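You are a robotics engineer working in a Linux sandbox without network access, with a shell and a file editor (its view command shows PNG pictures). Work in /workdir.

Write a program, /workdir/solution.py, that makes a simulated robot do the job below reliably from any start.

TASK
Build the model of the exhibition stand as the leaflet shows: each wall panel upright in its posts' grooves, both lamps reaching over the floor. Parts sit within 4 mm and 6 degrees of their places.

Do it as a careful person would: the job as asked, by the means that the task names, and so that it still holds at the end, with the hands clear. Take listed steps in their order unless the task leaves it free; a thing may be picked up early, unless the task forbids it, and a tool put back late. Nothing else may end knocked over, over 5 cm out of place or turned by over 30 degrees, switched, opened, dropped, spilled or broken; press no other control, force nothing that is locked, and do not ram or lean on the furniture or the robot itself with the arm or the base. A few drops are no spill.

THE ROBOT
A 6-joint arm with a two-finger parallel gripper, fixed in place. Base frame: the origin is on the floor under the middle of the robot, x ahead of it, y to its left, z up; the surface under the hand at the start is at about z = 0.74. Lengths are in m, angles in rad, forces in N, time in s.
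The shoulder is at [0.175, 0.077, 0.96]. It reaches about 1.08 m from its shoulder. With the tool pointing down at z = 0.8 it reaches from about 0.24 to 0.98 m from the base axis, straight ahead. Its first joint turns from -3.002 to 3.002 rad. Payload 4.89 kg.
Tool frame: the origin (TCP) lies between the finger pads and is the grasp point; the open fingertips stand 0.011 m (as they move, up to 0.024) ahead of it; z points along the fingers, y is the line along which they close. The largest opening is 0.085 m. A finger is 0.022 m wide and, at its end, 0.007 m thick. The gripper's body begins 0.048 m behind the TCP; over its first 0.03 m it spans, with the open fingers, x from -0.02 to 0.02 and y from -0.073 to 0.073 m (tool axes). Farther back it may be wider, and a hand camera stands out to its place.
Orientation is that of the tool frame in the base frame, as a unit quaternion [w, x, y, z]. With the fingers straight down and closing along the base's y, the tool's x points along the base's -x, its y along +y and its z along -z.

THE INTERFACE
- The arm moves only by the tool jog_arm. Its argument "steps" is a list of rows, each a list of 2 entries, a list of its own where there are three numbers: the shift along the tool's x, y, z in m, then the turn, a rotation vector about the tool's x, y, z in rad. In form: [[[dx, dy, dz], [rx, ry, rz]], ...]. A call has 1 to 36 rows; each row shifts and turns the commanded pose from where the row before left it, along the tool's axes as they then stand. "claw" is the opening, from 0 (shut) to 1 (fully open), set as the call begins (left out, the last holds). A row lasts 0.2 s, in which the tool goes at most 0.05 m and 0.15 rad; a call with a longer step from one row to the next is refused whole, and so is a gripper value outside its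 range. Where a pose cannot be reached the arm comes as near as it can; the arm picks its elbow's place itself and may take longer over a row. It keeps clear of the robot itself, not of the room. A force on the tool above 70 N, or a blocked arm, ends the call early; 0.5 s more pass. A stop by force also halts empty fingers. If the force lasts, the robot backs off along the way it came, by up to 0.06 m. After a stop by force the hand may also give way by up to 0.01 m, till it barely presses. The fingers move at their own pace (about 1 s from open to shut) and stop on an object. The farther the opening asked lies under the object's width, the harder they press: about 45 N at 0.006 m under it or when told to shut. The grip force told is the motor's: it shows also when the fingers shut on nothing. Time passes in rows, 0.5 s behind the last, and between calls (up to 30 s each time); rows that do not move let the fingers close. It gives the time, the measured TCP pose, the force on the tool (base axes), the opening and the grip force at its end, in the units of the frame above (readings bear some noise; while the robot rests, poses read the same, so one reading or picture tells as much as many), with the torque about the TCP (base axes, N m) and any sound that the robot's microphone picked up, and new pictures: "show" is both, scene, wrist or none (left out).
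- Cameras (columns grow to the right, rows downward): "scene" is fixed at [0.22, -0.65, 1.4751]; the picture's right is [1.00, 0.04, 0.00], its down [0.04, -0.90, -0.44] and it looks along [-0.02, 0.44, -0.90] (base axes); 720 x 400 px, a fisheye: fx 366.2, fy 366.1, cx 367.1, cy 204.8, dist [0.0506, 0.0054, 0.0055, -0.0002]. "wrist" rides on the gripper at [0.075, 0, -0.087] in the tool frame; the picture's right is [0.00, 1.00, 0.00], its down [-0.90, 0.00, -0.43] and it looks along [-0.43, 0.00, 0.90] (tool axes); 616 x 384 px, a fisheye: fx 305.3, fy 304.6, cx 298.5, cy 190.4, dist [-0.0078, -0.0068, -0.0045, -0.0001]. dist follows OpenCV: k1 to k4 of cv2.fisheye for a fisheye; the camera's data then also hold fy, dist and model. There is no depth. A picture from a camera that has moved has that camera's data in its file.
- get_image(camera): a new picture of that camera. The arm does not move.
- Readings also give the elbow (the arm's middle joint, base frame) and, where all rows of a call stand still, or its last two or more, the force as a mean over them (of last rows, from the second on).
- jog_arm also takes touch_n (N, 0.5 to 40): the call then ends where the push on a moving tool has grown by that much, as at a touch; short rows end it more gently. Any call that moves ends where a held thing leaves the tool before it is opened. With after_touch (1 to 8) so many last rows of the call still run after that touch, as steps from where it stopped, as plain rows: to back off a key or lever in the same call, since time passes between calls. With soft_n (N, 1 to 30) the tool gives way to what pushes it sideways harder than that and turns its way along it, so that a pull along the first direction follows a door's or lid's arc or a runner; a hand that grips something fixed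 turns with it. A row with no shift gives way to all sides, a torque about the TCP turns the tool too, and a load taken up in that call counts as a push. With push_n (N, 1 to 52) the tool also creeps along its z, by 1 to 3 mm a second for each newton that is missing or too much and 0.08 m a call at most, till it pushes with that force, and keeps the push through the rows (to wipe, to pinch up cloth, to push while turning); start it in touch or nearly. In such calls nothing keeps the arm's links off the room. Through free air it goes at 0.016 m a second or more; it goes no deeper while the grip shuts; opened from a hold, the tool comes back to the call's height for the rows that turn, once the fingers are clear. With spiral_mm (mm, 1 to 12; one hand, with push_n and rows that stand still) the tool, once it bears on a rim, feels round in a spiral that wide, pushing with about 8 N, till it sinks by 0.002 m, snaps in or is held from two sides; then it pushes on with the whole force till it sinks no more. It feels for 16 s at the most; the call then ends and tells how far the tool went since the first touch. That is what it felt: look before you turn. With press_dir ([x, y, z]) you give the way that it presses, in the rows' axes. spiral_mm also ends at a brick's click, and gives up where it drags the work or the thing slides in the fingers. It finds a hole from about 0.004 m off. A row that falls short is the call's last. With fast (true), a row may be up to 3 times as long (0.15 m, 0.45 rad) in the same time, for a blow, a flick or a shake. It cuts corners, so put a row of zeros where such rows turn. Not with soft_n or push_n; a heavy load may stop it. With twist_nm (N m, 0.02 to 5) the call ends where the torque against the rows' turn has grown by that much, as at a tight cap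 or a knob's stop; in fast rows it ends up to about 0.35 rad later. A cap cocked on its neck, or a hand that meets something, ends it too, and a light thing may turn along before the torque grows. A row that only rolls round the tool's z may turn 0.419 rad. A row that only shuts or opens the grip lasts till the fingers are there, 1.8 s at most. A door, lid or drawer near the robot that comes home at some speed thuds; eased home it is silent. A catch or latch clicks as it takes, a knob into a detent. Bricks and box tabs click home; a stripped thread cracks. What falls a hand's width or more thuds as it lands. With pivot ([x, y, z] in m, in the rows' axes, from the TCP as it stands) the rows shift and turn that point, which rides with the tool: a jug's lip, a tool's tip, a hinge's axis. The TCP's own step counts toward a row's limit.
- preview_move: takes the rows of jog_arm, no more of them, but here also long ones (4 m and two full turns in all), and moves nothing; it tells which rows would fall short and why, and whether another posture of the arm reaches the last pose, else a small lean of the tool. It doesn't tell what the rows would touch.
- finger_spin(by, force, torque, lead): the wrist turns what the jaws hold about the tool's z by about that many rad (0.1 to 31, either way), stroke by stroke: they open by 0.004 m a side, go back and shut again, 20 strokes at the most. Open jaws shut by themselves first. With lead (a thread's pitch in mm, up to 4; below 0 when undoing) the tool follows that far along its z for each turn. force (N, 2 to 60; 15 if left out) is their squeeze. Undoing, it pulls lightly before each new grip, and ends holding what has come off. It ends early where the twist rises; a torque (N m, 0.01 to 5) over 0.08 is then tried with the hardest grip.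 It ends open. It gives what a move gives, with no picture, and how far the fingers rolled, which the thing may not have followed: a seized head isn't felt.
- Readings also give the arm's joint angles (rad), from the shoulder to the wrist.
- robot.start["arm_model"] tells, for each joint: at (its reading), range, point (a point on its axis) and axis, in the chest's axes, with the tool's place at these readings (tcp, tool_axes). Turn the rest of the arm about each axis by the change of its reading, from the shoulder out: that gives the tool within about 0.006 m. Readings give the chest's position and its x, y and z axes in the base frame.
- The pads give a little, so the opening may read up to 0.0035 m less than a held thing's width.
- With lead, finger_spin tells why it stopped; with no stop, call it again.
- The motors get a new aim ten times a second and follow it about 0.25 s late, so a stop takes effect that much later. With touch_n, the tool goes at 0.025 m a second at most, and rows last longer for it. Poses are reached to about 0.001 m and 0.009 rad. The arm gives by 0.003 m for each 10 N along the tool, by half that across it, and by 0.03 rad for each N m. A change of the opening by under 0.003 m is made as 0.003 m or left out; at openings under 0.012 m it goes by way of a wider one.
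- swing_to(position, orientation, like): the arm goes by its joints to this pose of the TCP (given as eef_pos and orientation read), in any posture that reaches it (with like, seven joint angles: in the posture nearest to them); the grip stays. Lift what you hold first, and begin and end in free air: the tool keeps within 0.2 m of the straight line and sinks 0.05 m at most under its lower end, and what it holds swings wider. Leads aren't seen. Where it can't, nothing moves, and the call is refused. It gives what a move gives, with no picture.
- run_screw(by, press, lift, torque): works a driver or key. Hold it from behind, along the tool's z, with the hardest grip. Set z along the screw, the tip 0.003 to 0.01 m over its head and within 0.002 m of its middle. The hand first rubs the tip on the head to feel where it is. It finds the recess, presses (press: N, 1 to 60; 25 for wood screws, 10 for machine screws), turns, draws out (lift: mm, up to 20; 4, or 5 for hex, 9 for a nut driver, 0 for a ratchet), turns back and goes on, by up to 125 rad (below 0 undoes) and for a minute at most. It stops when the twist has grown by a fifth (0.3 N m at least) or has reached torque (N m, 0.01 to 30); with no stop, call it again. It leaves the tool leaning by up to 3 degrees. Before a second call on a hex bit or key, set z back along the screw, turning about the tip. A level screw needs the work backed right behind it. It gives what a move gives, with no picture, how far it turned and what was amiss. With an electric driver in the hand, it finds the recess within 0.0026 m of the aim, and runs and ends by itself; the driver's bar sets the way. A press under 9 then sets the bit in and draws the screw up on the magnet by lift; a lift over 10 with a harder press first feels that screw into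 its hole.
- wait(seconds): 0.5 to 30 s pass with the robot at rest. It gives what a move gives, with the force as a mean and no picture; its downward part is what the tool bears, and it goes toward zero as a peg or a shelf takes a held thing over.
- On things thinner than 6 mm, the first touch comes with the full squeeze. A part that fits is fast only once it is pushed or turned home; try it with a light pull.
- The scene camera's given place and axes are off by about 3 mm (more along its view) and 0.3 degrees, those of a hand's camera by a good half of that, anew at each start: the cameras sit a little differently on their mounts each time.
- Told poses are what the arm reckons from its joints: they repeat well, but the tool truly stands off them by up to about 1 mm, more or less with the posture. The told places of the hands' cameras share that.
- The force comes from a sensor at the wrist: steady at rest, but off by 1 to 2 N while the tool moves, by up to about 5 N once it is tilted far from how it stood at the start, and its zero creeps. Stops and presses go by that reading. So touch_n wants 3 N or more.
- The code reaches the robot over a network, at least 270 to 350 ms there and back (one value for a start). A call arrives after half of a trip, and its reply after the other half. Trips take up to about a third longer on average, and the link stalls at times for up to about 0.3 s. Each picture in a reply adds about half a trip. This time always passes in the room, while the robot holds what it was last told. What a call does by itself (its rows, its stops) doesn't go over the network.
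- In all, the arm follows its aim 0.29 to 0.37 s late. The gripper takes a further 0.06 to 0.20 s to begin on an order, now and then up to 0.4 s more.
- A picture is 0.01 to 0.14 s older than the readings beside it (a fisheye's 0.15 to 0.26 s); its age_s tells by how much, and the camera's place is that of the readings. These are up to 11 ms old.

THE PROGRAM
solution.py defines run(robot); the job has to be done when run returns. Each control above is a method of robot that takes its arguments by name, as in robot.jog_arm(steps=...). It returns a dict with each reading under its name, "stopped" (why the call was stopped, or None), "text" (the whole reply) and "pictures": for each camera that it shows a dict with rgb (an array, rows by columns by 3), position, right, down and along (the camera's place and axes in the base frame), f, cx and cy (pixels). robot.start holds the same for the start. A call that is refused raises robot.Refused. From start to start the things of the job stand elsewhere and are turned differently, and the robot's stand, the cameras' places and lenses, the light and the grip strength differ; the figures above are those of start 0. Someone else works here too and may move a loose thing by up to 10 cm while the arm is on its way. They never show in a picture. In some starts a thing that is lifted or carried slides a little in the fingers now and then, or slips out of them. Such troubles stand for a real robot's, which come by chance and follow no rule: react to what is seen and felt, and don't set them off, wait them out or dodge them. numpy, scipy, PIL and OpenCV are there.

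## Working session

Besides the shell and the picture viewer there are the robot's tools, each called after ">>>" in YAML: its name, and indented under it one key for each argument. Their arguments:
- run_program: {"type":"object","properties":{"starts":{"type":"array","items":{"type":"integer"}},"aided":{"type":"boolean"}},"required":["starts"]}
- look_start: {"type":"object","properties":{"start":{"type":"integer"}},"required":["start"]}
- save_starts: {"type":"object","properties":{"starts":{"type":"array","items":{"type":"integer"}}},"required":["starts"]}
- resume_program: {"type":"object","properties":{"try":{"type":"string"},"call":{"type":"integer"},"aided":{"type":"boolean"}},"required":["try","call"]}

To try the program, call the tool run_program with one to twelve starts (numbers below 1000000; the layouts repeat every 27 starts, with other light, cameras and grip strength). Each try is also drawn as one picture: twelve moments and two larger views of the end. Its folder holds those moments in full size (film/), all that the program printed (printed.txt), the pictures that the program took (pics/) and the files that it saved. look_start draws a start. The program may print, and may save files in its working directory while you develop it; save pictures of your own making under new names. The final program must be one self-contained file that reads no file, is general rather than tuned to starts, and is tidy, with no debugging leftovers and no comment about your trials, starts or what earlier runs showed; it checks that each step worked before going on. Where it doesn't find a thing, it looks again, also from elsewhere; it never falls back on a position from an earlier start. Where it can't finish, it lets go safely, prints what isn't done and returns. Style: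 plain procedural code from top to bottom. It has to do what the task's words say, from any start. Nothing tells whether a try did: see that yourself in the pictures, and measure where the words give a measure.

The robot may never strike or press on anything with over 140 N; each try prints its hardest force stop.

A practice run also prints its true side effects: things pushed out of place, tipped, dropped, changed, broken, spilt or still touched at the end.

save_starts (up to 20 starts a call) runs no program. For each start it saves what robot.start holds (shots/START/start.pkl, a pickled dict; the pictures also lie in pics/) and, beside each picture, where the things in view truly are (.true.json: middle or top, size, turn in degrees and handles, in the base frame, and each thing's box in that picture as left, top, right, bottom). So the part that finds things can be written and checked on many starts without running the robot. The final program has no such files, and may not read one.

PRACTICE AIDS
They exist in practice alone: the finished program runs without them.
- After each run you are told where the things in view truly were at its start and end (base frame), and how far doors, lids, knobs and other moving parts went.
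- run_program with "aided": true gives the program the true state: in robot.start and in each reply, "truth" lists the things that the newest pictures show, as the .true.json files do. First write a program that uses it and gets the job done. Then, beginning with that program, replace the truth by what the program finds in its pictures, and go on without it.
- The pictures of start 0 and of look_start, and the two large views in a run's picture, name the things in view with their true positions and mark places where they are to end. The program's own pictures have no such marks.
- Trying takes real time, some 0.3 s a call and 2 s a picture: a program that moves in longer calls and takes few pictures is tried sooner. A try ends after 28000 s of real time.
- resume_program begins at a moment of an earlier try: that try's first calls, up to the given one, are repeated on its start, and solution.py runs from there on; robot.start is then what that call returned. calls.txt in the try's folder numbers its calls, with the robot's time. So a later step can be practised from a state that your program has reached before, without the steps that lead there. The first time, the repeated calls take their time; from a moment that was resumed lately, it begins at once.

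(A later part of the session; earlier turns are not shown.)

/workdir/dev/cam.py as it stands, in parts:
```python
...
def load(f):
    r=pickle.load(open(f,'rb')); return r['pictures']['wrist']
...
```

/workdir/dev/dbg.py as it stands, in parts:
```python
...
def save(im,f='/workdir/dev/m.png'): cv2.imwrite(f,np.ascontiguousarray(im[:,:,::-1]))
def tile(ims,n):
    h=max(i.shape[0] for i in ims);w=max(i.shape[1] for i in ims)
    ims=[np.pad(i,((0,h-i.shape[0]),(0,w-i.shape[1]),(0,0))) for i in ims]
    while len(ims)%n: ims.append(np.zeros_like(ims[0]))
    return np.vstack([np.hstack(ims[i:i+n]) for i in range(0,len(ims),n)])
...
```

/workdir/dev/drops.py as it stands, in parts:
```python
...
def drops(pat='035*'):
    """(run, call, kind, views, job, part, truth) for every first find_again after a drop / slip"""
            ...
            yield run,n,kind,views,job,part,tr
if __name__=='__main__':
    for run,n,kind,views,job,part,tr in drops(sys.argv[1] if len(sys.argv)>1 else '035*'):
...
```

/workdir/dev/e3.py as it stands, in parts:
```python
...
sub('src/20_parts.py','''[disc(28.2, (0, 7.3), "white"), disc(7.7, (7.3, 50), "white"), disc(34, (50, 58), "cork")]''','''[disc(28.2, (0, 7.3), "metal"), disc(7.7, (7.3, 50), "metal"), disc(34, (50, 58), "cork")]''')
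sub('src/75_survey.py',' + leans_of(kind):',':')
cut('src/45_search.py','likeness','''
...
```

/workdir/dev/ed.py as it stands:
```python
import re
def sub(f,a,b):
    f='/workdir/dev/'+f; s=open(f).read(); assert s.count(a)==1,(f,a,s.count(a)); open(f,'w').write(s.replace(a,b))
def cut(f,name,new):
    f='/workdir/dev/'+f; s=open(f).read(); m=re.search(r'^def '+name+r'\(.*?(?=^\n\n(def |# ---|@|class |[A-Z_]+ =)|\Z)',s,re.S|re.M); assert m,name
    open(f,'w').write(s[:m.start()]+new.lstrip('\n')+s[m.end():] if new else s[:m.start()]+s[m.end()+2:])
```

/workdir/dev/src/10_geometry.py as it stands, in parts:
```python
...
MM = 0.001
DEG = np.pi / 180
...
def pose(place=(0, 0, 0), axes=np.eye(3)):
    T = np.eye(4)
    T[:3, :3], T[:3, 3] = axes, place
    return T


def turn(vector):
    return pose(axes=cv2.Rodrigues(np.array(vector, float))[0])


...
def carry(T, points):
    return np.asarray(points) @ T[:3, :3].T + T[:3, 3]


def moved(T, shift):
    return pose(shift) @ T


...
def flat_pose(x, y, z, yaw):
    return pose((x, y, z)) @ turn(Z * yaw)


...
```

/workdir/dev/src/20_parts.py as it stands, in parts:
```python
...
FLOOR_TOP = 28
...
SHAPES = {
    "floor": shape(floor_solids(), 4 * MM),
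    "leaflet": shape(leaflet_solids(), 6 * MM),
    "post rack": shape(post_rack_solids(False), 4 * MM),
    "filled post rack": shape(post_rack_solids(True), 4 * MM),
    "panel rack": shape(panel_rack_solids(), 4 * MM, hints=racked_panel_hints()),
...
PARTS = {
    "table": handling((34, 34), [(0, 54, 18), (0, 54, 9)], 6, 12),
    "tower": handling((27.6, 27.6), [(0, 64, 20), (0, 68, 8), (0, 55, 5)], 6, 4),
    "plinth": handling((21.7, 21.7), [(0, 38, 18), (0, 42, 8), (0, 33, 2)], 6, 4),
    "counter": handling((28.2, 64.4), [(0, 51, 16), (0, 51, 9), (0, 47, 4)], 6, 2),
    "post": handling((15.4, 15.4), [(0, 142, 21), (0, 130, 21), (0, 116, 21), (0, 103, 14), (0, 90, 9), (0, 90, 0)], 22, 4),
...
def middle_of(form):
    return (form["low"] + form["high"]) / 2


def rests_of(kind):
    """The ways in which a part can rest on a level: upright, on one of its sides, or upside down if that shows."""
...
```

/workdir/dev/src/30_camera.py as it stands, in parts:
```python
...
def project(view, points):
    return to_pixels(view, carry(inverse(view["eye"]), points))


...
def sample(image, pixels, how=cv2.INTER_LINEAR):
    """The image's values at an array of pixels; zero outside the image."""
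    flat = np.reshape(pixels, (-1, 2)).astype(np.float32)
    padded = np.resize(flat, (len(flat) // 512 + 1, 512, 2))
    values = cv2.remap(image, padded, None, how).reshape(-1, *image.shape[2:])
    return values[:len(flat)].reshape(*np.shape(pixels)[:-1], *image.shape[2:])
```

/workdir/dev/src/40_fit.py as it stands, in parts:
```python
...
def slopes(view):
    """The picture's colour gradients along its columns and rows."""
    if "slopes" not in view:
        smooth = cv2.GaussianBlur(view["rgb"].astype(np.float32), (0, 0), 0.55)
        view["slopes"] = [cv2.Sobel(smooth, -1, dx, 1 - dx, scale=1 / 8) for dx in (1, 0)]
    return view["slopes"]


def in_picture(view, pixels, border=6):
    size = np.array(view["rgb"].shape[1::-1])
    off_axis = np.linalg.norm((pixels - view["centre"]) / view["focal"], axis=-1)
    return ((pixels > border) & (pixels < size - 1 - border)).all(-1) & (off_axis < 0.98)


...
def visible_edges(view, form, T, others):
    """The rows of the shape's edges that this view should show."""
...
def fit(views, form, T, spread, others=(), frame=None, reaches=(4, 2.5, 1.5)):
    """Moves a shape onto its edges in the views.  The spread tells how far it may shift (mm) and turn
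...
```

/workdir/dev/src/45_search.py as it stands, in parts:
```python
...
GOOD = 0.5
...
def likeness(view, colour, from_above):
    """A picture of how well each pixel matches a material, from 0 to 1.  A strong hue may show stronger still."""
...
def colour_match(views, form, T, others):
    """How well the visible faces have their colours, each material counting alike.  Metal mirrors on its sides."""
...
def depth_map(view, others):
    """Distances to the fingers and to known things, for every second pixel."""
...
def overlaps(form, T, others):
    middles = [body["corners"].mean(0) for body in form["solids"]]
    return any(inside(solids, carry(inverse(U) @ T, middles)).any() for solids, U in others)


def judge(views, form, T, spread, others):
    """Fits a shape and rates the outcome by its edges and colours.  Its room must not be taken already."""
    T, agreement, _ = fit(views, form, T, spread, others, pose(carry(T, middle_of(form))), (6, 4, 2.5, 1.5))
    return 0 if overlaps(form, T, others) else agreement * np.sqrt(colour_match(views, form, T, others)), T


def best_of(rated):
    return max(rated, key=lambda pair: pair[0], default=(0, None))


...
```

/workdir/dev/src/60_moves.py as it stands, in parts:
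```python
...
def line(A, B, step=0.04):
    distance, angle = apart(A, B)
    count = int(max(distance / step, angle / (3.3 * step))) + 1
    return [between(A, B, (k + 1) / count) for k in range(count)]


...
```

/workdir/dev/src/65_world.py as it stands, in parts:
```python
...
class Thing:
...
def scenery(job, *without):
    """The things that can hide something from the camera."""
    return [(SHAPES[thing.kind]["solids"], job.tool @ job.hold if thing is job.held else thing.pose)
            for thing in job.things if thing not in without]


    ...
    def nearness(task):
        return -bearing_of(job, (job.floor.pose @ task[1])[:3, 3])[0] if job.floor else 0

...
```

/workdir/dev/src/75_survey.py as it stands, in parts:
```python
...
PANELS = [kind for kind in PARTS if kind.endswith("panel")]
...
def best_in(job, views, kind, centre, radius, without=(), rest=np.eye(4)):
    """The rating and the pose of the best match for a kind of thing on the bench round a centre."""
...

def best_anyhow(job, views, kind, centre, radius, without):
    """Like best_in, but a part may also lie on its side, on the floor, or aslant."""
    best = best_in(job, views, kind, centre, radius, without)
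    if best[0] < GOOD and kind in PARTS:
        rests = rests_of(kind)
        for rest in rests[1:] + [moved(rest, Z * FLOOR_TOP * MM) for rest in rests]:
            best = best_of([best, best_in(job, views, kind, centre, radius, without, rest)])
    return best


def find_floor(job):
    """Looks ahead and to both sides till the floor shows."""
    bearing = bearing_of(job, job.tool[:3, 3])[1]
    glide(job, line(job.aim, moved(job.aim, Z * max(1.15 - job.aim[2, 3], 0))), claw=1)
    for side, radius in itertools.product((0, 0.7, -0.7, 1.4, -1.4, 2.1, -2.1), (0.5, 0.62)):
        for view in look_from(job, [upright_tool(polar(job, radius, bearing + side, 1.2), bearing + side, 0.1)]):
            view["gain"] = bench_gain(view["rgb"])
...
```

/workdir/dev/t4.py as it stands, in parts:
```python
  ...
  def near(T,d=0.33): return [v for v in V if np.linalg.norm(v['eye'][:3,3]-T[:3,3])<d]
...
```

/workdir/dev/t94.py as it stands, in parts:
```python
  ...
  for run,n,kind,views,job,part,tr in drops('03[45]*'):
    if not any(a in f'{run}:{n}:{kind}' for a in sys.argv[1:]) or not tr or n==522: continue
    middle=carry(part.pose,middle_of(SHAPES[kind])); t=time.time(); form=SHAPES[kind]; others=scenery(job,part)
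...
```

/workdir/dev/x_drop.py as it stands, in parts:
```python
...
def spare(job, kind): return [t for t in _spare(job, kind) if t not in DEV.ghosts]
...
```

```bash
cd /workdir/dev; cat > t96.py <<'E'
from drops import *
ims=[]
for run,n,kind,views,job,part,tr in drops('035*'):
    if not any(a in f'{run}:{n}:{kind}' for a in ('350:299','351:319','352:322','351:270')): continue
    c=SHAPES[kind]['colours'][0]
    for v in views[:2]:
        L=np.maximum(likeness(v,c,True),likeness(v,c,False)); ims+= [v['rgb'],np.repeat((255*L).astype(np.uint8)[...,None],3,2)]
        p=project(v,np.array(tr['centre'])).astype(int); print(run,n,[(v['rgb'][p[1]+a,p[0]+b]*v['gain']).round().tolist() for a,b in ((0,0),(14,0),(-14,0),(0,20),(0,-20))])
save(cv2.resize(tile(ims,4),None,fx=.75,fy=.75,interpolation=cv2.INTER_AREA))
E
OMP_NUM_THREADS=1 python3 t96.py
```

```text
035_start350 299 [[71.0, 101.0, 86.0], [43.0, 92.0, 80.0], [107.0, 124.0, 114.0], [44.0, 87.0, 78.0], [40.0, 87.0, 76.0]]
035_start350 299 [[77.0, 92.0, 73.0], [79.0, 94.0, 77.0], [73.0, 89.0, 70.0], [131.0, 110.0, 79.0], [130.0, 112.0, 82.0]]
035_start351 270 [[169.0, 171.0, 161.0], [92.0, 97.0, 98.0], [188.0, 172.0, 138.0], [167.0, 152.0, 122.0], [183.0, 169.0, 134.0]]
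035_start351 270 [[154.0, 155.0, 145.0], [134.0, 125.0, 96.0], [74.0, 76.0, 72.0], [129.0, 118.0, 92.0], [128.0, 128.0, 123.0]]
035_start351 319 [[101.0, 104.0, 99.0], [29.0, 33.0, 34.0], [135.0, 141.0, 131.0], [88.0, 91.0, 86.0], [119.0, 121.0, 115.0]]
035_start351 319 [[66.0, 68.0, 68.0], [41.0, 46.0, 50.0], [128.0, 134.0, 123.0], [74.0, 79.0, 81.0], [130.0, 134.0, 124.0]]
035_start352 322 [[42.0, 37.0, 26.0], [51.0, 48.0, 36.0], [138.0, 132.0, 110.0], [145.0, 140.0, 116.0], [53.0, 49.0, 37.0]]
035_start352 322 [[115.0, 93.0, 67.0], [231.0, 233.0, 219.0], [165.0, 149.0, 123.0], [141.0, 128.0, 101.0], [138.0, 115.0, 83.0]]
```

View /workdir/dev/m.png

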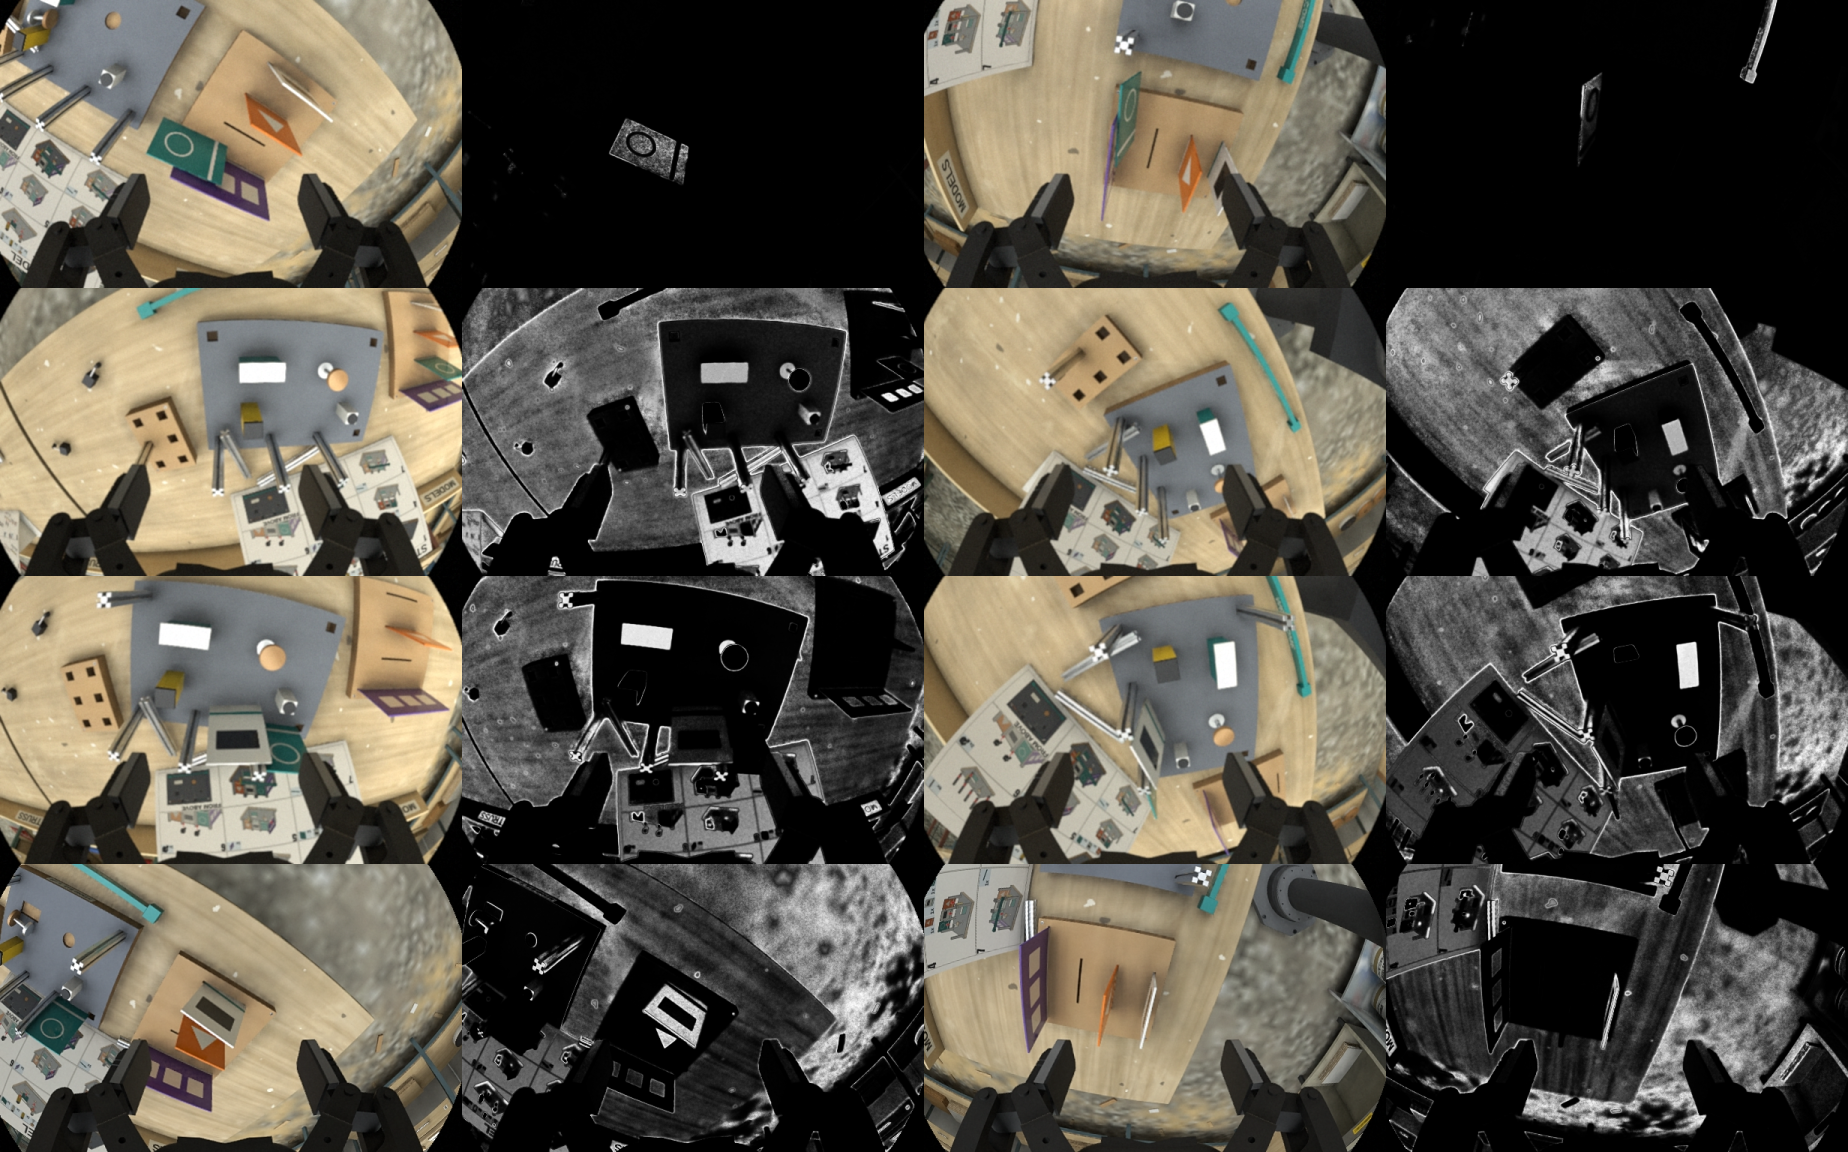

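```bash
cd /workdir/dev; cat > t97.py <<'E'
from drops import *
import time,os
E=lambda k,d: float(os.environ.get(k,d))
def edge_distances(view, others):
    """For twelve directions, how many pixels off the nearest edge of that direction lies which no known thing explains."""
    across, down = (np.take_along_axis(s, np.hypot(*slopes(view)).argmax(2)[..., None], 2)[..., 0] for s in slopes(view))
    edges = cv2.Canny(np.int16(across * 16), np.int16(down * 16), 16*E('LO',3), 16*E('HI',6), L2gradient=True)
    for kind, T in others:
        seen = visible_edges(view, SHAPES[kind], T, [(SHAPES[k]['solids'], U) for k, U in others if U is not T])
        for ends in project(view, carry(T, seen[:, :1] + seen[:, 1:2] * np.array([[-.008], [.008]]))) if len(seen) else []:
            cv2.line(edges, *np.int32(ends.round()).tolist(), 0, 3)
    angle = np.arctan2(across, -down) / np.pi * 12
    return np.array([cv2.distanceTransform(np.uint8((edges == 0) | (np.abs((angle - k + 6) % 12 - 6) > 1)), cv2.DIST_L2, 3) for k in range(12)]), edges
def slanted_poses(views, form, centre, radius, others, known, N=int(E('N',60000)), G=20, K=500, L=10, NP=int(E('NP',40)), CELL=.03):
    chance = np.random.default_rng(int(E('SEED',0)))
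    depths, colour = [depth_map(view, others) for view in views], form["colours"][0]
    blind = [depth_map(v, [(SHAPES[k]['solids'], T) for k, T in known if k == 'leaflet']) for v in views]
    depths = [np.where((d == b) & (b < 9), 0, d) for d, b in zip(depths, blind)]
    dist = [edge_distances(v, known)[0] for v in views]
    edges = chance.permutation(form["edges"])[:NP]
    probes = np.array([edges[:, 0], edges[:, 0] + 1e-4 * edges[:, 1]]) - middle_of(form)
    half = (form["high"] - form["low"]) / 2
    def maps(tau):
        out=[]
        for d in dist:
            m = np.exp(-d / tau); out.append(m - E('NORM',0.7) * m.mean(0))
        return out
    def merit(places, axes):
        points = places[:, None] + probes[:, None] @ axes.transpose(0, 2, 1); total = 0
        for view, depth, m in zip(views, depths, M):
            p, q = project(view, points)
            k = np.int32(np.arctan2(*np.moveaxis(q - p, -1, 0)[::-1]) / np.pi * 12 + 12.5) % 12
            seen = sample(depth, p / 2, cv2.INTER_NEAREST) > np.linalg.norm(points[0] - view['eye'][:3, 3], axis=-1) - .004
            x, y = np.moveaxis(np.int32(p + 0.5) * seen[..., None], -1, 0)
            total = total + (m[k, y, x] * seen).mean(1)
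        return total / len(views)
    def rested(places, axes):
        lowest = centre[2] + np.abs(axes[:, 2]) @ half
        places[:, 2] = np.clip(places[:, 2], lowest, lowest + 0.032)
        return places, axes
    places, axes = rested(centre + chance.uniform(-radius, radius, (N, 3)), Rotation.random(N, random_state=chance).as_matrix())
    for count, size in zip(np.geomspace(K*4, K/10, G).astype(int), np.geomspace(1, 0.12, G)):
        M = maps(E('TAU',14) * size)
        merits = np.concatenate([merit(places[i:i+5000], axes[i:i+5000]) for i in range(0,len(places),5000)])
        keep = np.argsort(-merits)[:count]
        places, axes, merits = places[keep], axes[keep], merits[keep]
        for _ in range(K*L//count):
            new = rested(places + chance.normal(0, 0.012 * size, (count, 3)), Rotation.from_rotvec(chance.normal(0, 0.2 * size, (count, 3))).as_matrix() @ axes)
            m = merit(*new); better = m > merits
            places[better], axes[better], merits[better] = new[0][better], new[1][better], m[better]
    return [(merits[k], places[k], pose(places[k], axes[k]) @ pose(-middle_of(form))) for k in np.argsort(-merits)]
if __name__=='__main__':
  ims=[]
  for run,n,kind,views,job,part,tr in drops('03[45]*'):
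    if not any(a in f'{run}:{n}:{kind}' for a in sys.argv[1:]) or not tr or n==522: continue
    middle=carry(part.pose,middle_of(SHAPES[kind])); t=time.time(); form=SHAPES[kind]; others=scenery(job,part); known=[(t.kind,t.pose) for t in job.things if t is not part]
    if n==270 and '351' in run: tr['centre']=[0.399,-0.577,0.77]
    if n==216 and '351' in run: tr['centre']=[0.145, -0.479, 0.748]
    ims+=[np.repeat(edge_distances(v,known)[1][...,None],3,2) for v in views[:2]]
    print(run,n,kind,tr and (tr['centre'],tr['yaw'],tr['tilt']))
    F=slanted_poses(views,form,np.r_[middle[:2],job.level],0.2,others,known); t1=time.time()-t; R=[]
    for k,(m,p,T) in enumerate(F[:30]):
        r,U=judge(views,form,T,(8,8,8,8,8,8),others); c=carry(U,middle_of(form)); shown=sum(len(visible_edges(v,form,U,others)) for v in views)/len(form['edges'])
        a=fit(views,form,U,(1,)*6,others,None,(1.5,))[1]
        R.append((a,f'   #{k} merit {m:.2f} err {np.linalg.norm(p-tr["centre"])*1e3:.0f} -> agree {a:.2f} rating {r:.2f} shown {shown:.2f} err {np.linalg.norm(c-tr["centre"])*1e3:.0f} tilt {np.arccos(U[2,2])/DEG:.0f}'))
    for r,l in [R[0]]+sorted(R)[::-1][:1]: print(l)
    print('  ',round(t1),round(time.time()-t),'nearest',round(min(np.linalg.norm(p-tr['centre']) for m,p,T in F)*1e3))
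  if 'panel' in sys.argv: save(cv2.resize(tile(ims,4),None,fx=.75,fy=.75,interpolation=cv2.INTER_AREA))
E
(OMP_NUM_THREADS=1 python3 t97.py panel > o1.txt &  OMP_NUM_THREADS=1 python3 t97.py 351:270 350:270 351:150 351:995 352:423 352:162 > o2.txt; wait); cat o1.txt o2.txt
```

```text
034_start348 225 white panel ([0.187, 0.821, 0.763], -135.0, 90)
   #0 merit 0.48 err 3 -> agree 0.84 rating 0.64 shown 1.42 err 1 tilt 90
   #13 merit 0.39 err 2 -> agree 0.85 rating 0.63 shown 1.47 err 1 tilt 90
   9 12 nearest 1
035_start350 299 teal panel ([0.306, 0.869, 0.803], -131.0, 90)
   #0 merit 0.44 err 1 -> agree 0.70 rating 0.33 shown 1.67 err 1 tilt 90
   #5 merit 0.40 err 1 -> agree 0.70 rating 0.33 shown 1.67 err 1 tilt 90
   8 11 nearest 0
035_start350 341 white panel ([0.322, 0.692, 0.769], 69.0, 90)
   #0 merit 0.57 err 4 -> agree 0.91 rating 0.70 shown 1.86 err 2 tilt 90
   #7 merit 0.53 err 1 -> agree 0.92 rating 0.71 shown 1.86 err 2 tilt 90
   8 11 nearest 1
035_start351 319 white panel ([0.475, -0.465, 0.827], 42.0, 9)
   #0 merit 0.30 err 52 -> agree 0.45 rating 0.11 shown 1.78 err 52 tilt 105
   #12 merit 0.28 err 286 -> agree 0.55 rating 0.15 shown 1.50 err 280 tilt 88
   10 13 nearest 7
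035_start352 322 white panel ([0.213, 0.725, 0.812], -46.0, 14)
   #0 merit 0.41 err 137 -> agree 0.63 rating 0.34 shown 1.89 err 138 tilt 141
   #3 merit 0.40 err 1 -> agree 0.88 rating 0.59 shown 1.61 err 1 tilt 166
   9 12 nearest 1
035_start350 270 post ([0.575, 0.559, 0.777], 134.0, 91)
   #0 merit 0.42 err 9 -> agree 0.55 rating 0.38 shown 0.94 err 11 tilt 91
   #15 merit 0.39 err 7 -> agree 0.70 rating 0.55 shown 0.91 err 2 tilt 92
   9 13 nearest 2
035_start351 150 post ([0.515, -0.563, 0.748], 68.0, 90)
   #0 merit 0.52 err 21 -> agree 0.61 rating 0.39 shown 1.03 err 12 tilt 83
   #29 merit 0.48 err 11 -> agree 0.66 rating 0.53 shown 1.08 err 2 tilt 90
   8 12 nearest 6
035_start351 270 post ([0.399, -0.577, 0.77], 68.0, 90)
   #0 merit 0.37 err 11 -> agree 0.43 rating 0.24 shown 0.97 err 8 tilt 68
   #10 merit 0.35 err 113 -> agree 0.71 rating 0.54 shown 0.82 err 124 tilt 90
   8 12 nearest 6
035_start351 995 beam ([0.353, -0.329, 0.774], 111.0, 90)
   #0 merit 0.41 err 2 -> agree 0.76 rating 0.36 shown 1.78 err 1 tilt 91
   #12 merit 0.32 err 1 -> agree 0.77 rating 0.37 shown 1.78 err 1 tilt 89
   9 13 nearest 1
035_start352 162 post ([0.393, 0.846, 0.748], -130.0, 90)
   #0 merit 0.27 err 40 -> agree 0.53 rating 0.37 shown 0.76 err 41 tilt 89
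   #2 merit 0.26 err 7 -> agree 0.69 rating 0.53 shown 0.67 err 7 tilt 86
   8 11 nearest 7
035_start352 423 beam ([0.423, 0.461, 0.771], 161.0, 103)
   #0 merit 0.40 err 4 -> agree 0.81 rating 0.47 shown 1.65 err 1 tilt 77
   #7 merit 0.30 err 10 -> agree 0.82 rating 0.45 shown 1.65 err 1 tilt 77
   7 11 nearest 1
```

View /workdir/dev/m.png

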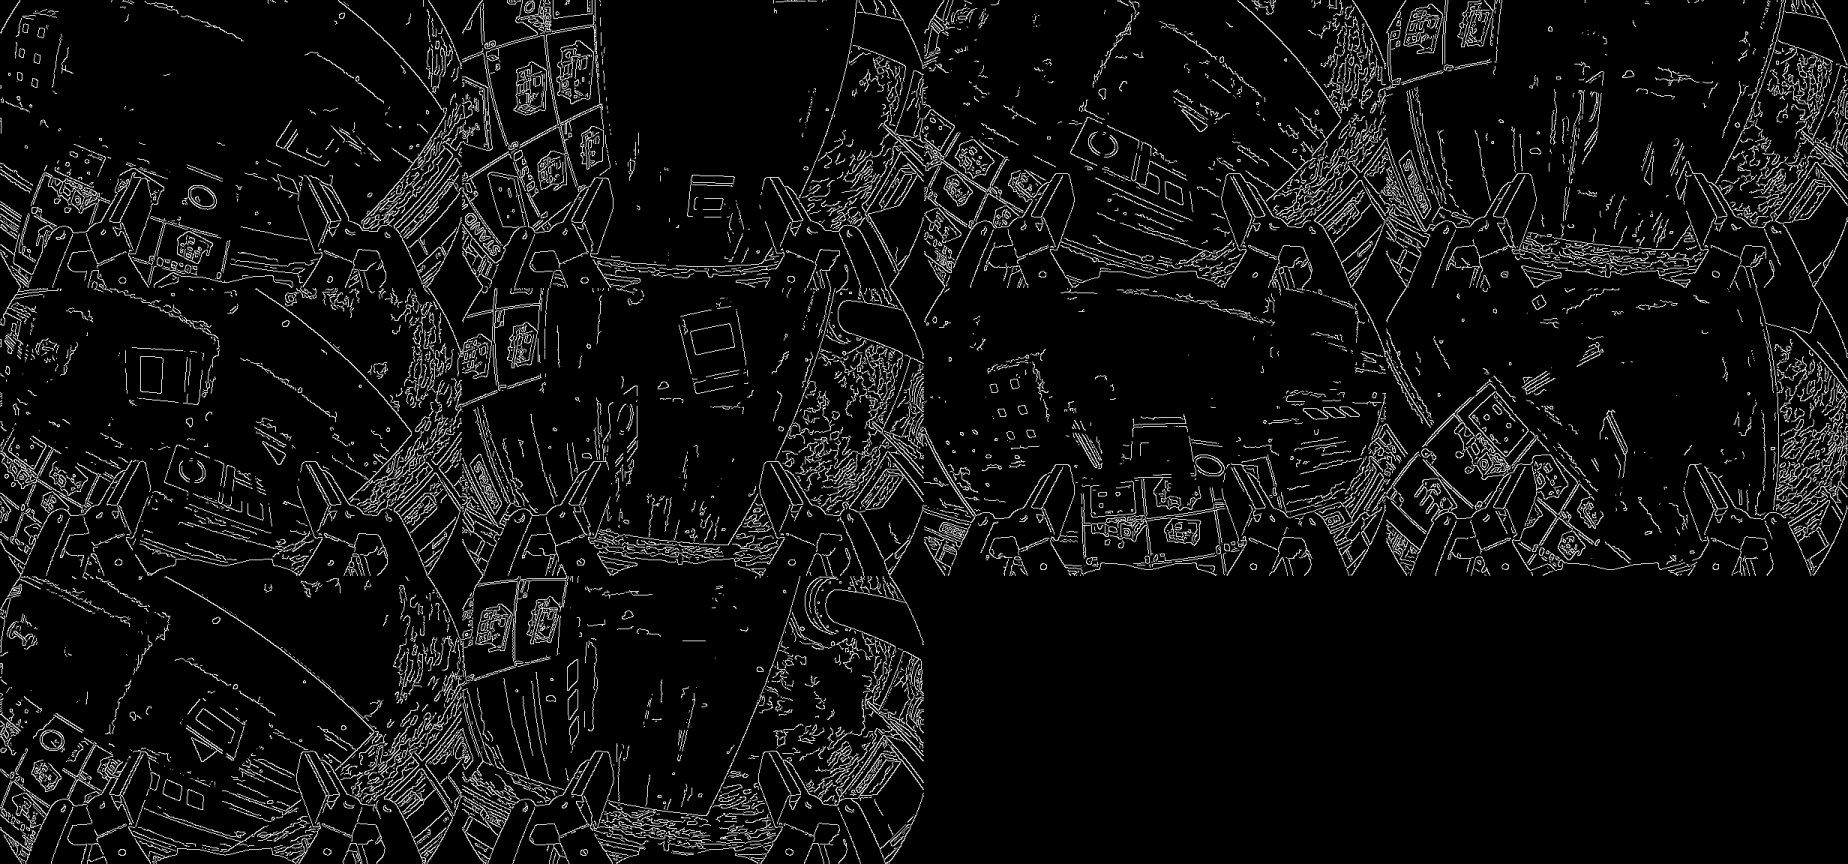

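```bash
cd /workdir/dev; cat > src/72_fallen.py <<'E'


# ---------------------------------------------------------------- finding a part that has fallen

ASLANT = (8, 8, 8, 8, 8, 8)


def strange_edges(job, view, without):
    """For twelve directions: how far each pixel lies from an edge of that direction which no known thing explains."""
    channel = np.hypot(*slopes(view)).argmax(2)[..., None]
    across, down = (np.take_along_axis(image, channel, 2)[..., 0] for image in slopes(view))
    edges = cv2.Canny(np.int16(16 * across), np.int16(16 * down), 64, 128, L2gradient=True)
    for thing in (thing for thing in job.things if thing not in without):
        seen = visible_edges(view, SHAPES[thing.kind], thing.pose, scenery(job, thing, *without))
        for ends in project(view, carry(thing.pose, seen[:, :1] + seen[:, 1:2] * [[-8 * MM], [8 * MM]])):
            cv2.line(edges, *np.int32(ends.round()).tolist(), 0, 3)
    direction = np.arctan2(across, -down) * 12 / np.pi
    return np.array([cv2.distanceTransform(np.uint8((edges == 0) | (abs((direction - k + 6) % 12 - 6) > 1)), cv2.DIST_L2, 3)
                     for k in range(12)])


def edge_merits(view, depth, nearness, points):
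    """For many sets of points along edges, each point with a second one just ahead: how near to like edges they lie."""
    pixels, ahead = project(view, points)
    across, down = np.moveaxis(ahead - pixels, -1, 0)
    direction = np.int32(np.arctan2(down, across) * 12 / np.pi + 12.5) % 12
    shown = sample(depth, pixels / 2, cv2.INTER_NEAREST) > np.linalg.norm(points[0] - view["eye"][:3, 3], axis=-1) - 4 * MM
    columns, rows = np.moveaxis(np.int32(pixels + 0.5) * shown[..., None], -1, 0)
    return (nearness[direction, rows, columns] * shown).mean(1)


def tumbled_poses(job, views, form, centre, radius, without):
    """Poses at any slant that lay a shape on strange edges, but not on the leaflet's print.  They are bred from
    random ones, in which the lowest corner lies between the bench and the height of the floor."""
    def merits_of(places, axes):
        lowest = job.level + np.abs(axes[:, 2]) @ (form["high"] - form["low"]) / 2
        places[:, 2] = np.clip(places[:, 2], lowest, lowest + 0.032)
        points = places[:, None] + probes[:, None] @ axes.transpose(0, 2, 1)
        return sum(edge_merits(*sight, points) for sight in zip(views, depths, nearnesses))

    leaflet = [(SHAPES[thing.kind]["solids"], thing.pose) for thing in spare(job, "leaflet")]
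    depths = [depth_map(view, scenery(job, *without)) for view in views]
    depths = [depth * ((depth < depth_map(view, leaflet)) | (depth > 8)) for view, depth in zip(views, depths)]
    distances = [strange_edges(job, view, without) for view in views]
    edges = job.chance.permutation(form["edges"])[:40]
    probes = np.array([edges[:, 0], edges[:, 0] + 0.1 * MM * edges[:, 1]]) - middle_of(form)
    spots = job.bench.spots[np.linalg.norm((job.bench.spots - centre)[:, :2], axis=1) < radius]
    places = job.chance.choice(spots, int(3e5 * radius) // 5000 * 5000) if len(spots) else np.tile(centre, (5000, 1))
    places = places + job.chance.uniform(-0.006, 0.006, places.shape) + np.outer(job.chance.uniform(0, 0.12, len(places)), Z)
    axes = Rotation.from_quat(job.chance.normal(size=(len(places), 4))).as_matrix()
    for count, size in zip(np.geomspace(2000, 50, 20).astype(int), np.geomspace(1, 0.12, 20)):
        nearnesses = [near - 0.7 * near.mean(0) for near in (np.exp(-far / (14 * float(size))) for far in distances)]
        merits = np.concatenate([merits_of(places[k:k + 5000], axes[k:k + 5000]) for k in range(0, len(places), 5000)])
        places, axes, merits = (values[np.argsort(-merits)[:count]] for values in (places, axes, merits))
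        for _ in range(6000 // count):
            shifted = places + job.chance.normal(0, 0.012 * size, places.shape)
            turned = Rotation.from_rotvec(job.chance.normal(0, 0.2 * size, places.shape)).as_matrix() @ axes
            new = merits_of(shifted, turned)
            better = new > merits
            places[better], axes[better], merits[better] = shifted[better], turned[better], new[better]
    return [pose(*pair) @ pose(-middle_of(form)) for pair in zip(places, axes)]


def rate_fallen(views, form, T, spread, others):
    """Like judge, but colours are less sure in a part that has fallen, and one that hardly shows counts for little."""
    T, agreement, count = fit(views, form, T, spread, others, pose(carry(T, middle_of(form))), (6, 4, 2.5, 1.5))
    shown = min(count / (0.5 * len(form["edges"])), 1)
    return 0 if overlaps(form, T, others) else agreement * (shown ** 2 * colour_match(views, form, T, others)) ** 0.25, T
E
cat > e4.py <<'E'
from ed import *
cut('src/75_survey.py','best_anyhow','''
def best_anyhow(job, views, kind, centre, radius, without):
    """Like best_in, but a part may also lie on its side, on the floor, or at any slant."""
    best = best_in(job, views, kind, centre, radius, without)
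    if best[0] > GOOD or kind not in PARTS or not views:
        return best
    form, others, rests = SHAPES[kind], scenery(job, *without), rests_of(kind)
    rests = rests[1:] + [moved(rest, Z * FLOOR_TOP * MM) for rest in rests]
    found = [best] + [best_in(job, views, kind, centre, radius, without, rest) for rest in rests]
    best = best_of([rate_fallen(views, form, T, (1, 1, 1, 0.1, 0.1, 1), others) for rating, T in found if rating]
                   + [rate_fallen(views, form, T, ASLANT, others)
                      for T in tumbled_poses(job, views, form, centre, radius, without)])
    for way in itertools.product((4 * MM, -4 * MM, 8 * MM, -8 * MM), range(3)):
        best = best_of([best, rate_fallen(views, form, best[1] @ pose(way[0] * np.eye(3)[way[1]]), ASLANT, others)])
    return best
''')
E
python3 e4.py; cat > t98.py <<'E'
from drops import *
import dbg,time
FIX={'035_start351:270':[0.399,-0.577,0.77],'035_start351:216':[0.145, -0.479, 0.748]}
cases=[c for c in drops(sys.argv[3] if len(sys.argv)>3 else '03[45]*') if c[-1] and (len(sys.argv)<5 or any(a in f'{c[0]}:{c[1]}:{c[2]}' for a in sys.argv[4:]))]
for run,n,kind,views,job,part,tr in cases[int(sys.argv[1])::int(sys.argv[2])]:
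    tr['centre']=FIX.get(f'{run}:{n}',tr['centre'])
    if '351' in run and n>200 and kind=='post': job.things.append(Thing('post',flat_pose(0.515,-0.563,0.748,68*DEG)@turn(X*np.pi/2)@pose(-Z*.077)))
    middle=carry(part.pose,middle_of(SHAPES[kind])); t=time.time(); form=SHAPES[kind]; log=[]
    rf=dbg.rate_fallen
    def spy(*a):
        r=rf(*a); log.append((r[0],np.linalg.norm(carry(r[1],middle_of(form))-tr['centre'])*1e3,a[3]==ASLANT)); return r
    dbg.rate_fallen=spy
    r,T=best_anyhow(job,views,kind,middle,0.2,[part]); dbg.rate_fallen=rf
    c=carry(T,middle_of(form))
    print(run[-3:],n,kind,'off',round(np.linalg.norm((middle-tr['centre'])[:2]),2),'tilt',tr['tilt'],f'-> {r:.2f} err {np.linalg.norm(c-tr["centre"])*1e3:.0f} tilt {np.arccos(T[2,2])/DEG:.0f} | rests {max([l[0] for l in log if l[1]<4 and not l[2]]+[0]):.2f} tumbled {max([l[0] for l in log[:-12] if l[1]<4 and l[2]]+[0]):.2f} false {max([l[0] for l in log if l[1]>40]+[0]):.2f}',round(time.time()-t),flush=True)
E
(OMP_NUM_THREADS=1 python3 t98.py 0 2 > o1.txt 2>&1 &  OMP_NUM_THREADS=1 python3 t98.py 1 2 > o2.txt 2>&1; wait); cat o1.txt o2.txt | sort -k3,3
```

```text
350 503 beam off 0.01 tilt 0 -> 0.53 err 0 tilt 0 | rests 0.00 tumbled 0.00 false 0.00 1
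351 995 beam off 0.07 tilt 90 -> 0.54 err 1 tilt 91 | rests 0.53 tumbled 0.54 false 0.31 33
352 423 beam off 0.02 tilt 103 -> 0.65 err 1 tilt 77 | rests 0.62 tumbled 0.65 false 0.29 31
343 83 counter off 0.05 tilt 88 -> 0.66 err 0 tilt 89 | rests 0.65 tumbled 0.66 false 0.18 38
350 89 counter off 0.02 tilt 87 -> 0.75 err 1 tilt 87 | rests 0.74 tumbled 0.75 false 0.24 40
352 96 counter off 0.24 tilt 88 -> 0.49 err 3 tilt 98 | rests 0.42 tumbled 0.00 false 0.21 40
350 400 lamp off 0.16 tilt 0 -> 0.52 err 0 tilt 0 | rests 0.00 tumbled 0.00 false 0.00 1
350 444 lamp off 0.08 tilt 180 -> 0.58 err 1 tilt 178 | rests 0.58 tumbled 0.58 false 0.31 65
353 522 orange panel off 0.48 tilt 90 -> 0.09 err 832 tilt 94 | rests 0.00 tumbled 0.00 false 0.09 28
351 28 plinth off 0.2 tilt 90 -> 0.68 err 1 tilt 90 | rests 0.68 tumbled 0.68 false 0.21 33
350 152 post off 0.09 tilt 91 -> 0.56 err 14 tilt 91 | rests 0.55 tumbled 0.56 false 0.34 27
350 241 post off 0.03 tilt 0 -> 0.67 err 1 tilt 0 | rests 0.56 tumbled 0.67 false 0.29 31
350 270 post off 0.04 tilt 91 -> 0.62 err 1 tilt 91 | rests 0.61 tumbled 0.62 false 0.37 25
351 150 post off 0.07 tilt 90 -> 0.61 err 3 tilt 90 | rests 0.60 tumbled 0.60 false 0.22 25
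351 216 post off 0.12 tilt 90 -> 0.54 err 2 tilt 90 | rests 0.54 tumbled 0.53 false 0.20 26
351 270 post off 0.09 tilt 90 -> 0.47 err 5 tilt 73 | rests 0.00 tumbled 0.46 false 0.40 32
352 162 post off 0.13 tilt 90 -> 0.68 err 3 tilt 91 | rests 0.68 tumbled 0.67 false 0.41 25
352 256 post off 0.13 tilt 90 -> 0.64 err 1 tilt 90 | rests 0.64 tumbled 0.64 false 0.19 27
353 314 post off 0.11 tilt 90 -> 0.57 err 4 tilt 90 | rests 0.56 tumbled 0.00 false 0.21 27
353 365 post off 0.06 tilt 0 -> 0.59 err 1 tilt 0 | rests 0.59 tumbled 0.59 false 0.16 22
353 415 post off 0.05 tilt 90 -> 0.57 err 1 tilt 91 | rests 0.57 tumbled 0.52 false 0.21 29
350 58 table off 0.02 tilt 86 -> 0.46 err 1 tilt 86 | rests 0.46 tumbled 0.46 false 0.14 39
352 76 table off 0.12 tilt 86 -> 0.49 err 1 tilt 85 | rests 0.45 tumbled 0.49 false 0.16 35
353 106 table off 0.02 tilt 79 -> 0.56 err 2 tilt 78 | rests 0.54 tumbled 0.56 false 0.14 38
350 299 teal panel off 0.05 tilt 90 -> 0.51 err 1 tilt 90 | rests 0.00 tumbled 0.50 false 0.21 27
351 72 tower off 0.12 tilt 90 -> 0.60 err 1 tilt 90 | rests 0.59 tumbled 0.60 false 0.21 35
348 225 white panel off 0.16 tilt 90 -> 0.75 err 1 tilt 90 | rests 0.74 tumbled 0.75 false 0.30 38
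350 341 white panel off 0.13 tilt 90 -> 0.81 err 2 tilt 90 | rests 0.80 tumbled 0.80 false 0.17 26
351 319 white panel off 0.02 tilt 9 -> 0.53 err 188 tilt 92 | rests 0.00 tumbled 0.44 false 0.53 40
352 322 white panel off 0.01 tilt 14 -> 0.76 err 1 tilt 14 | rests 0.00 tumbled 0.76 false 0.46 34
```

```bash
cd /workdir/dev; cat > t99.py <<'E'
from dbg import *
ims=[]
for run in ('034_start340','034_start344'):
  fs=sorted(glob.glob(f'/workdir/runs/{run}/v/*.pkl')); V=[pickle.load(open(f,'rb')) for f in fs]
  for kind in PANELS:
    best=(0,)
    for v in V:
        for k,T,h in v['things']:
            if k==kind and not h and T[2,3]>0.76:
                w=SHAPES[k]['high'][0]; P=carry(T,[(-w,0,0),(w,0,0),(w,0,.12),(-w,0,.12)]); p=project(v,P)
                a=cv2.contourArea(np.float32(p))*in_picture(v,p).all()
                if a>best[0]: best=(a,v,T)
    if best[0]==0: continue
    _,v,T=best; v['rgb']=cv2.imdecode(v['png'],1)
    x,z=np.meshgrid(np.arange(-90,90,.5),np.arange(130,-10,-.5)); P=np.stack([x,0*x,z],-1)*MM
    im=sample(v['rgb'],project(v,carry(T,P)),cv2.INTER_CUBIC).copy()
    for zz in range(0,121,20): cv2.line(im,(0,(130-zz)*2),(14,(130-zz)*2),(255,0,0),1)
    ims.append(im)
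from drops import drops
for run,n,kind,views,job,part,tr in drops('03[45]*'):
    if any(a in f'{run}:{n}' for a in ('350:299','350:341','348:225')):
        r,T=best_of([rate_fallen(views,SHAPES[kind],T,ASLANT,scenery(job,part)) for T in tumbled_poses(job,views,SHAPES[kind],np.array(tr['centre']),0.03,[part])[:10]])
        x,z=np.meshgrid(np.arange(-90,90,.5),np.arange(130,-10,-.5)); P=np.stack([x,0*x,z],-1)*MM
        im=sample(views[0]['rgb'],project(views[0],carry(T,P)),cv2.INTER_CUBIC).copy()
        for zz in range(0,121,20): cv2.line(im,(0,(130-zz)*2),(14,(130-zz)*2),(255,0,0),1)
        ims.append(im)
save(tile(ims,4))
E
OMP_NUM_THREADS=1 python3 t99.py
```

```text
Traceback (most recent call last):
  File "/workdir/dev/t99.py", line 11, in <module>
    a=cv2.contourArea(np.float32(p))*in_picture(v,p).all()
                                     ~~~~~~~~~~^^^^^
  File "/workdir/dev/src/40_fit.py", line 14, in in_picture
    size = np.array(view["rgb"].shape[1::-1])
                    ~~~~^^^^^^^
KeyError: 'rgb'
```

View /workdir/dev/m.png

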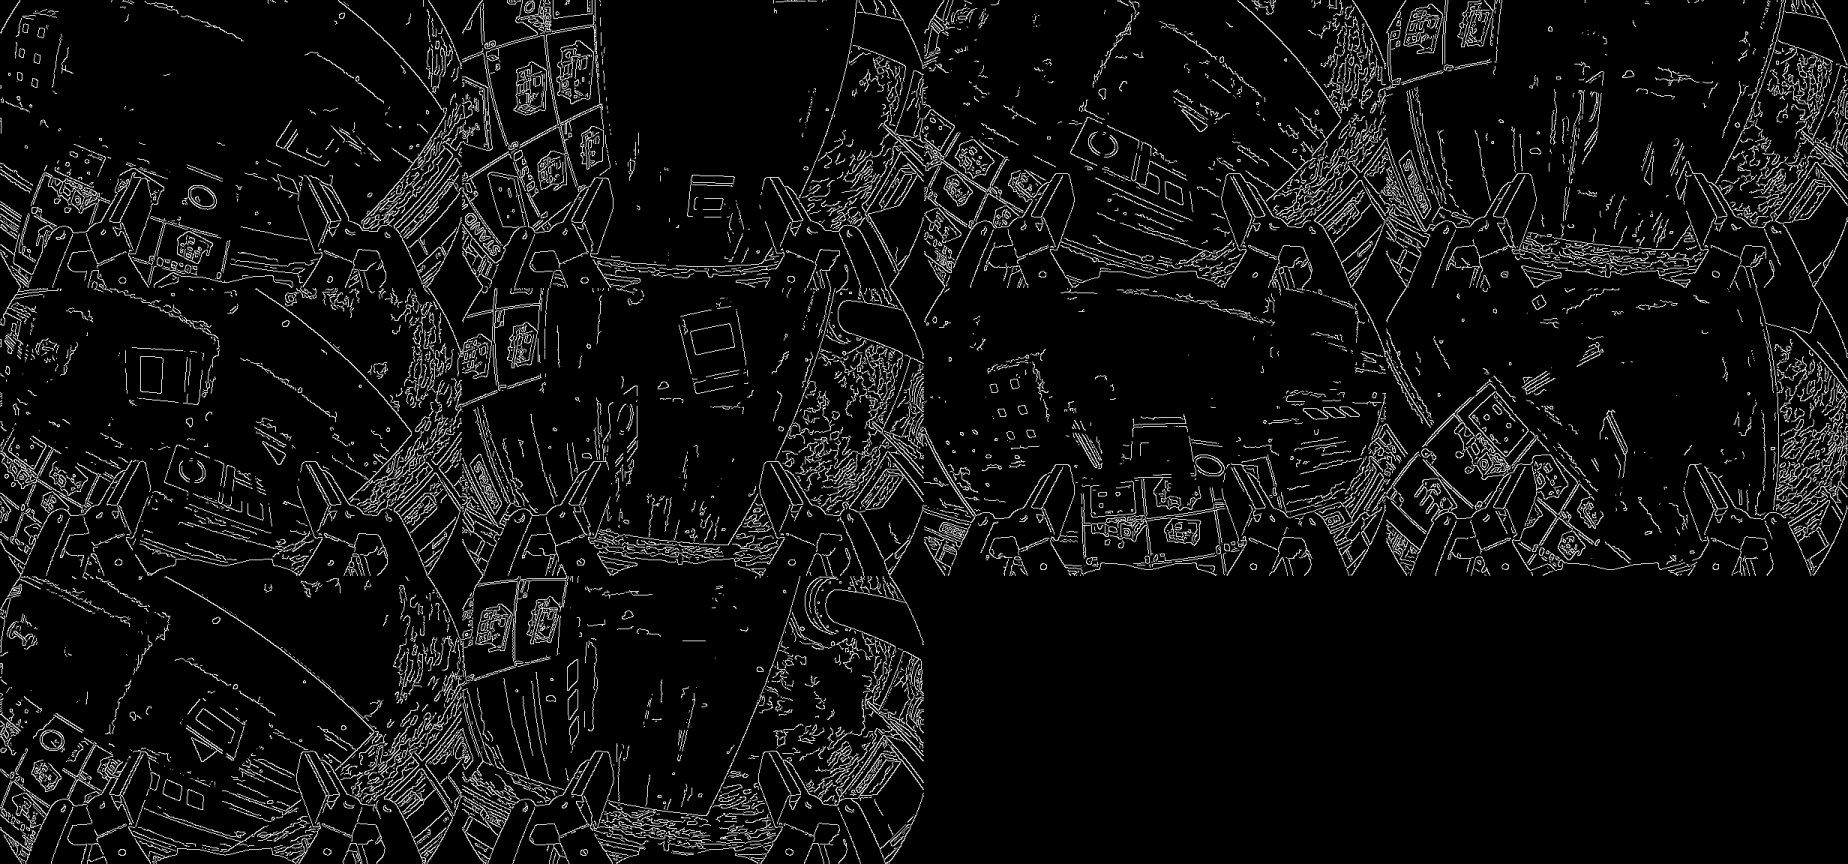

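```bash
cd /workdir/dev; sed -i "s/V=\[pickle.load(open(f,'rb')) for f in fs\]/V=[rv(run,int(f[-8:-4])) for f in fs]/" t99.py; OMP_NUM_THREADS=1 python3 t99.py && echo done
```

```text
done
```

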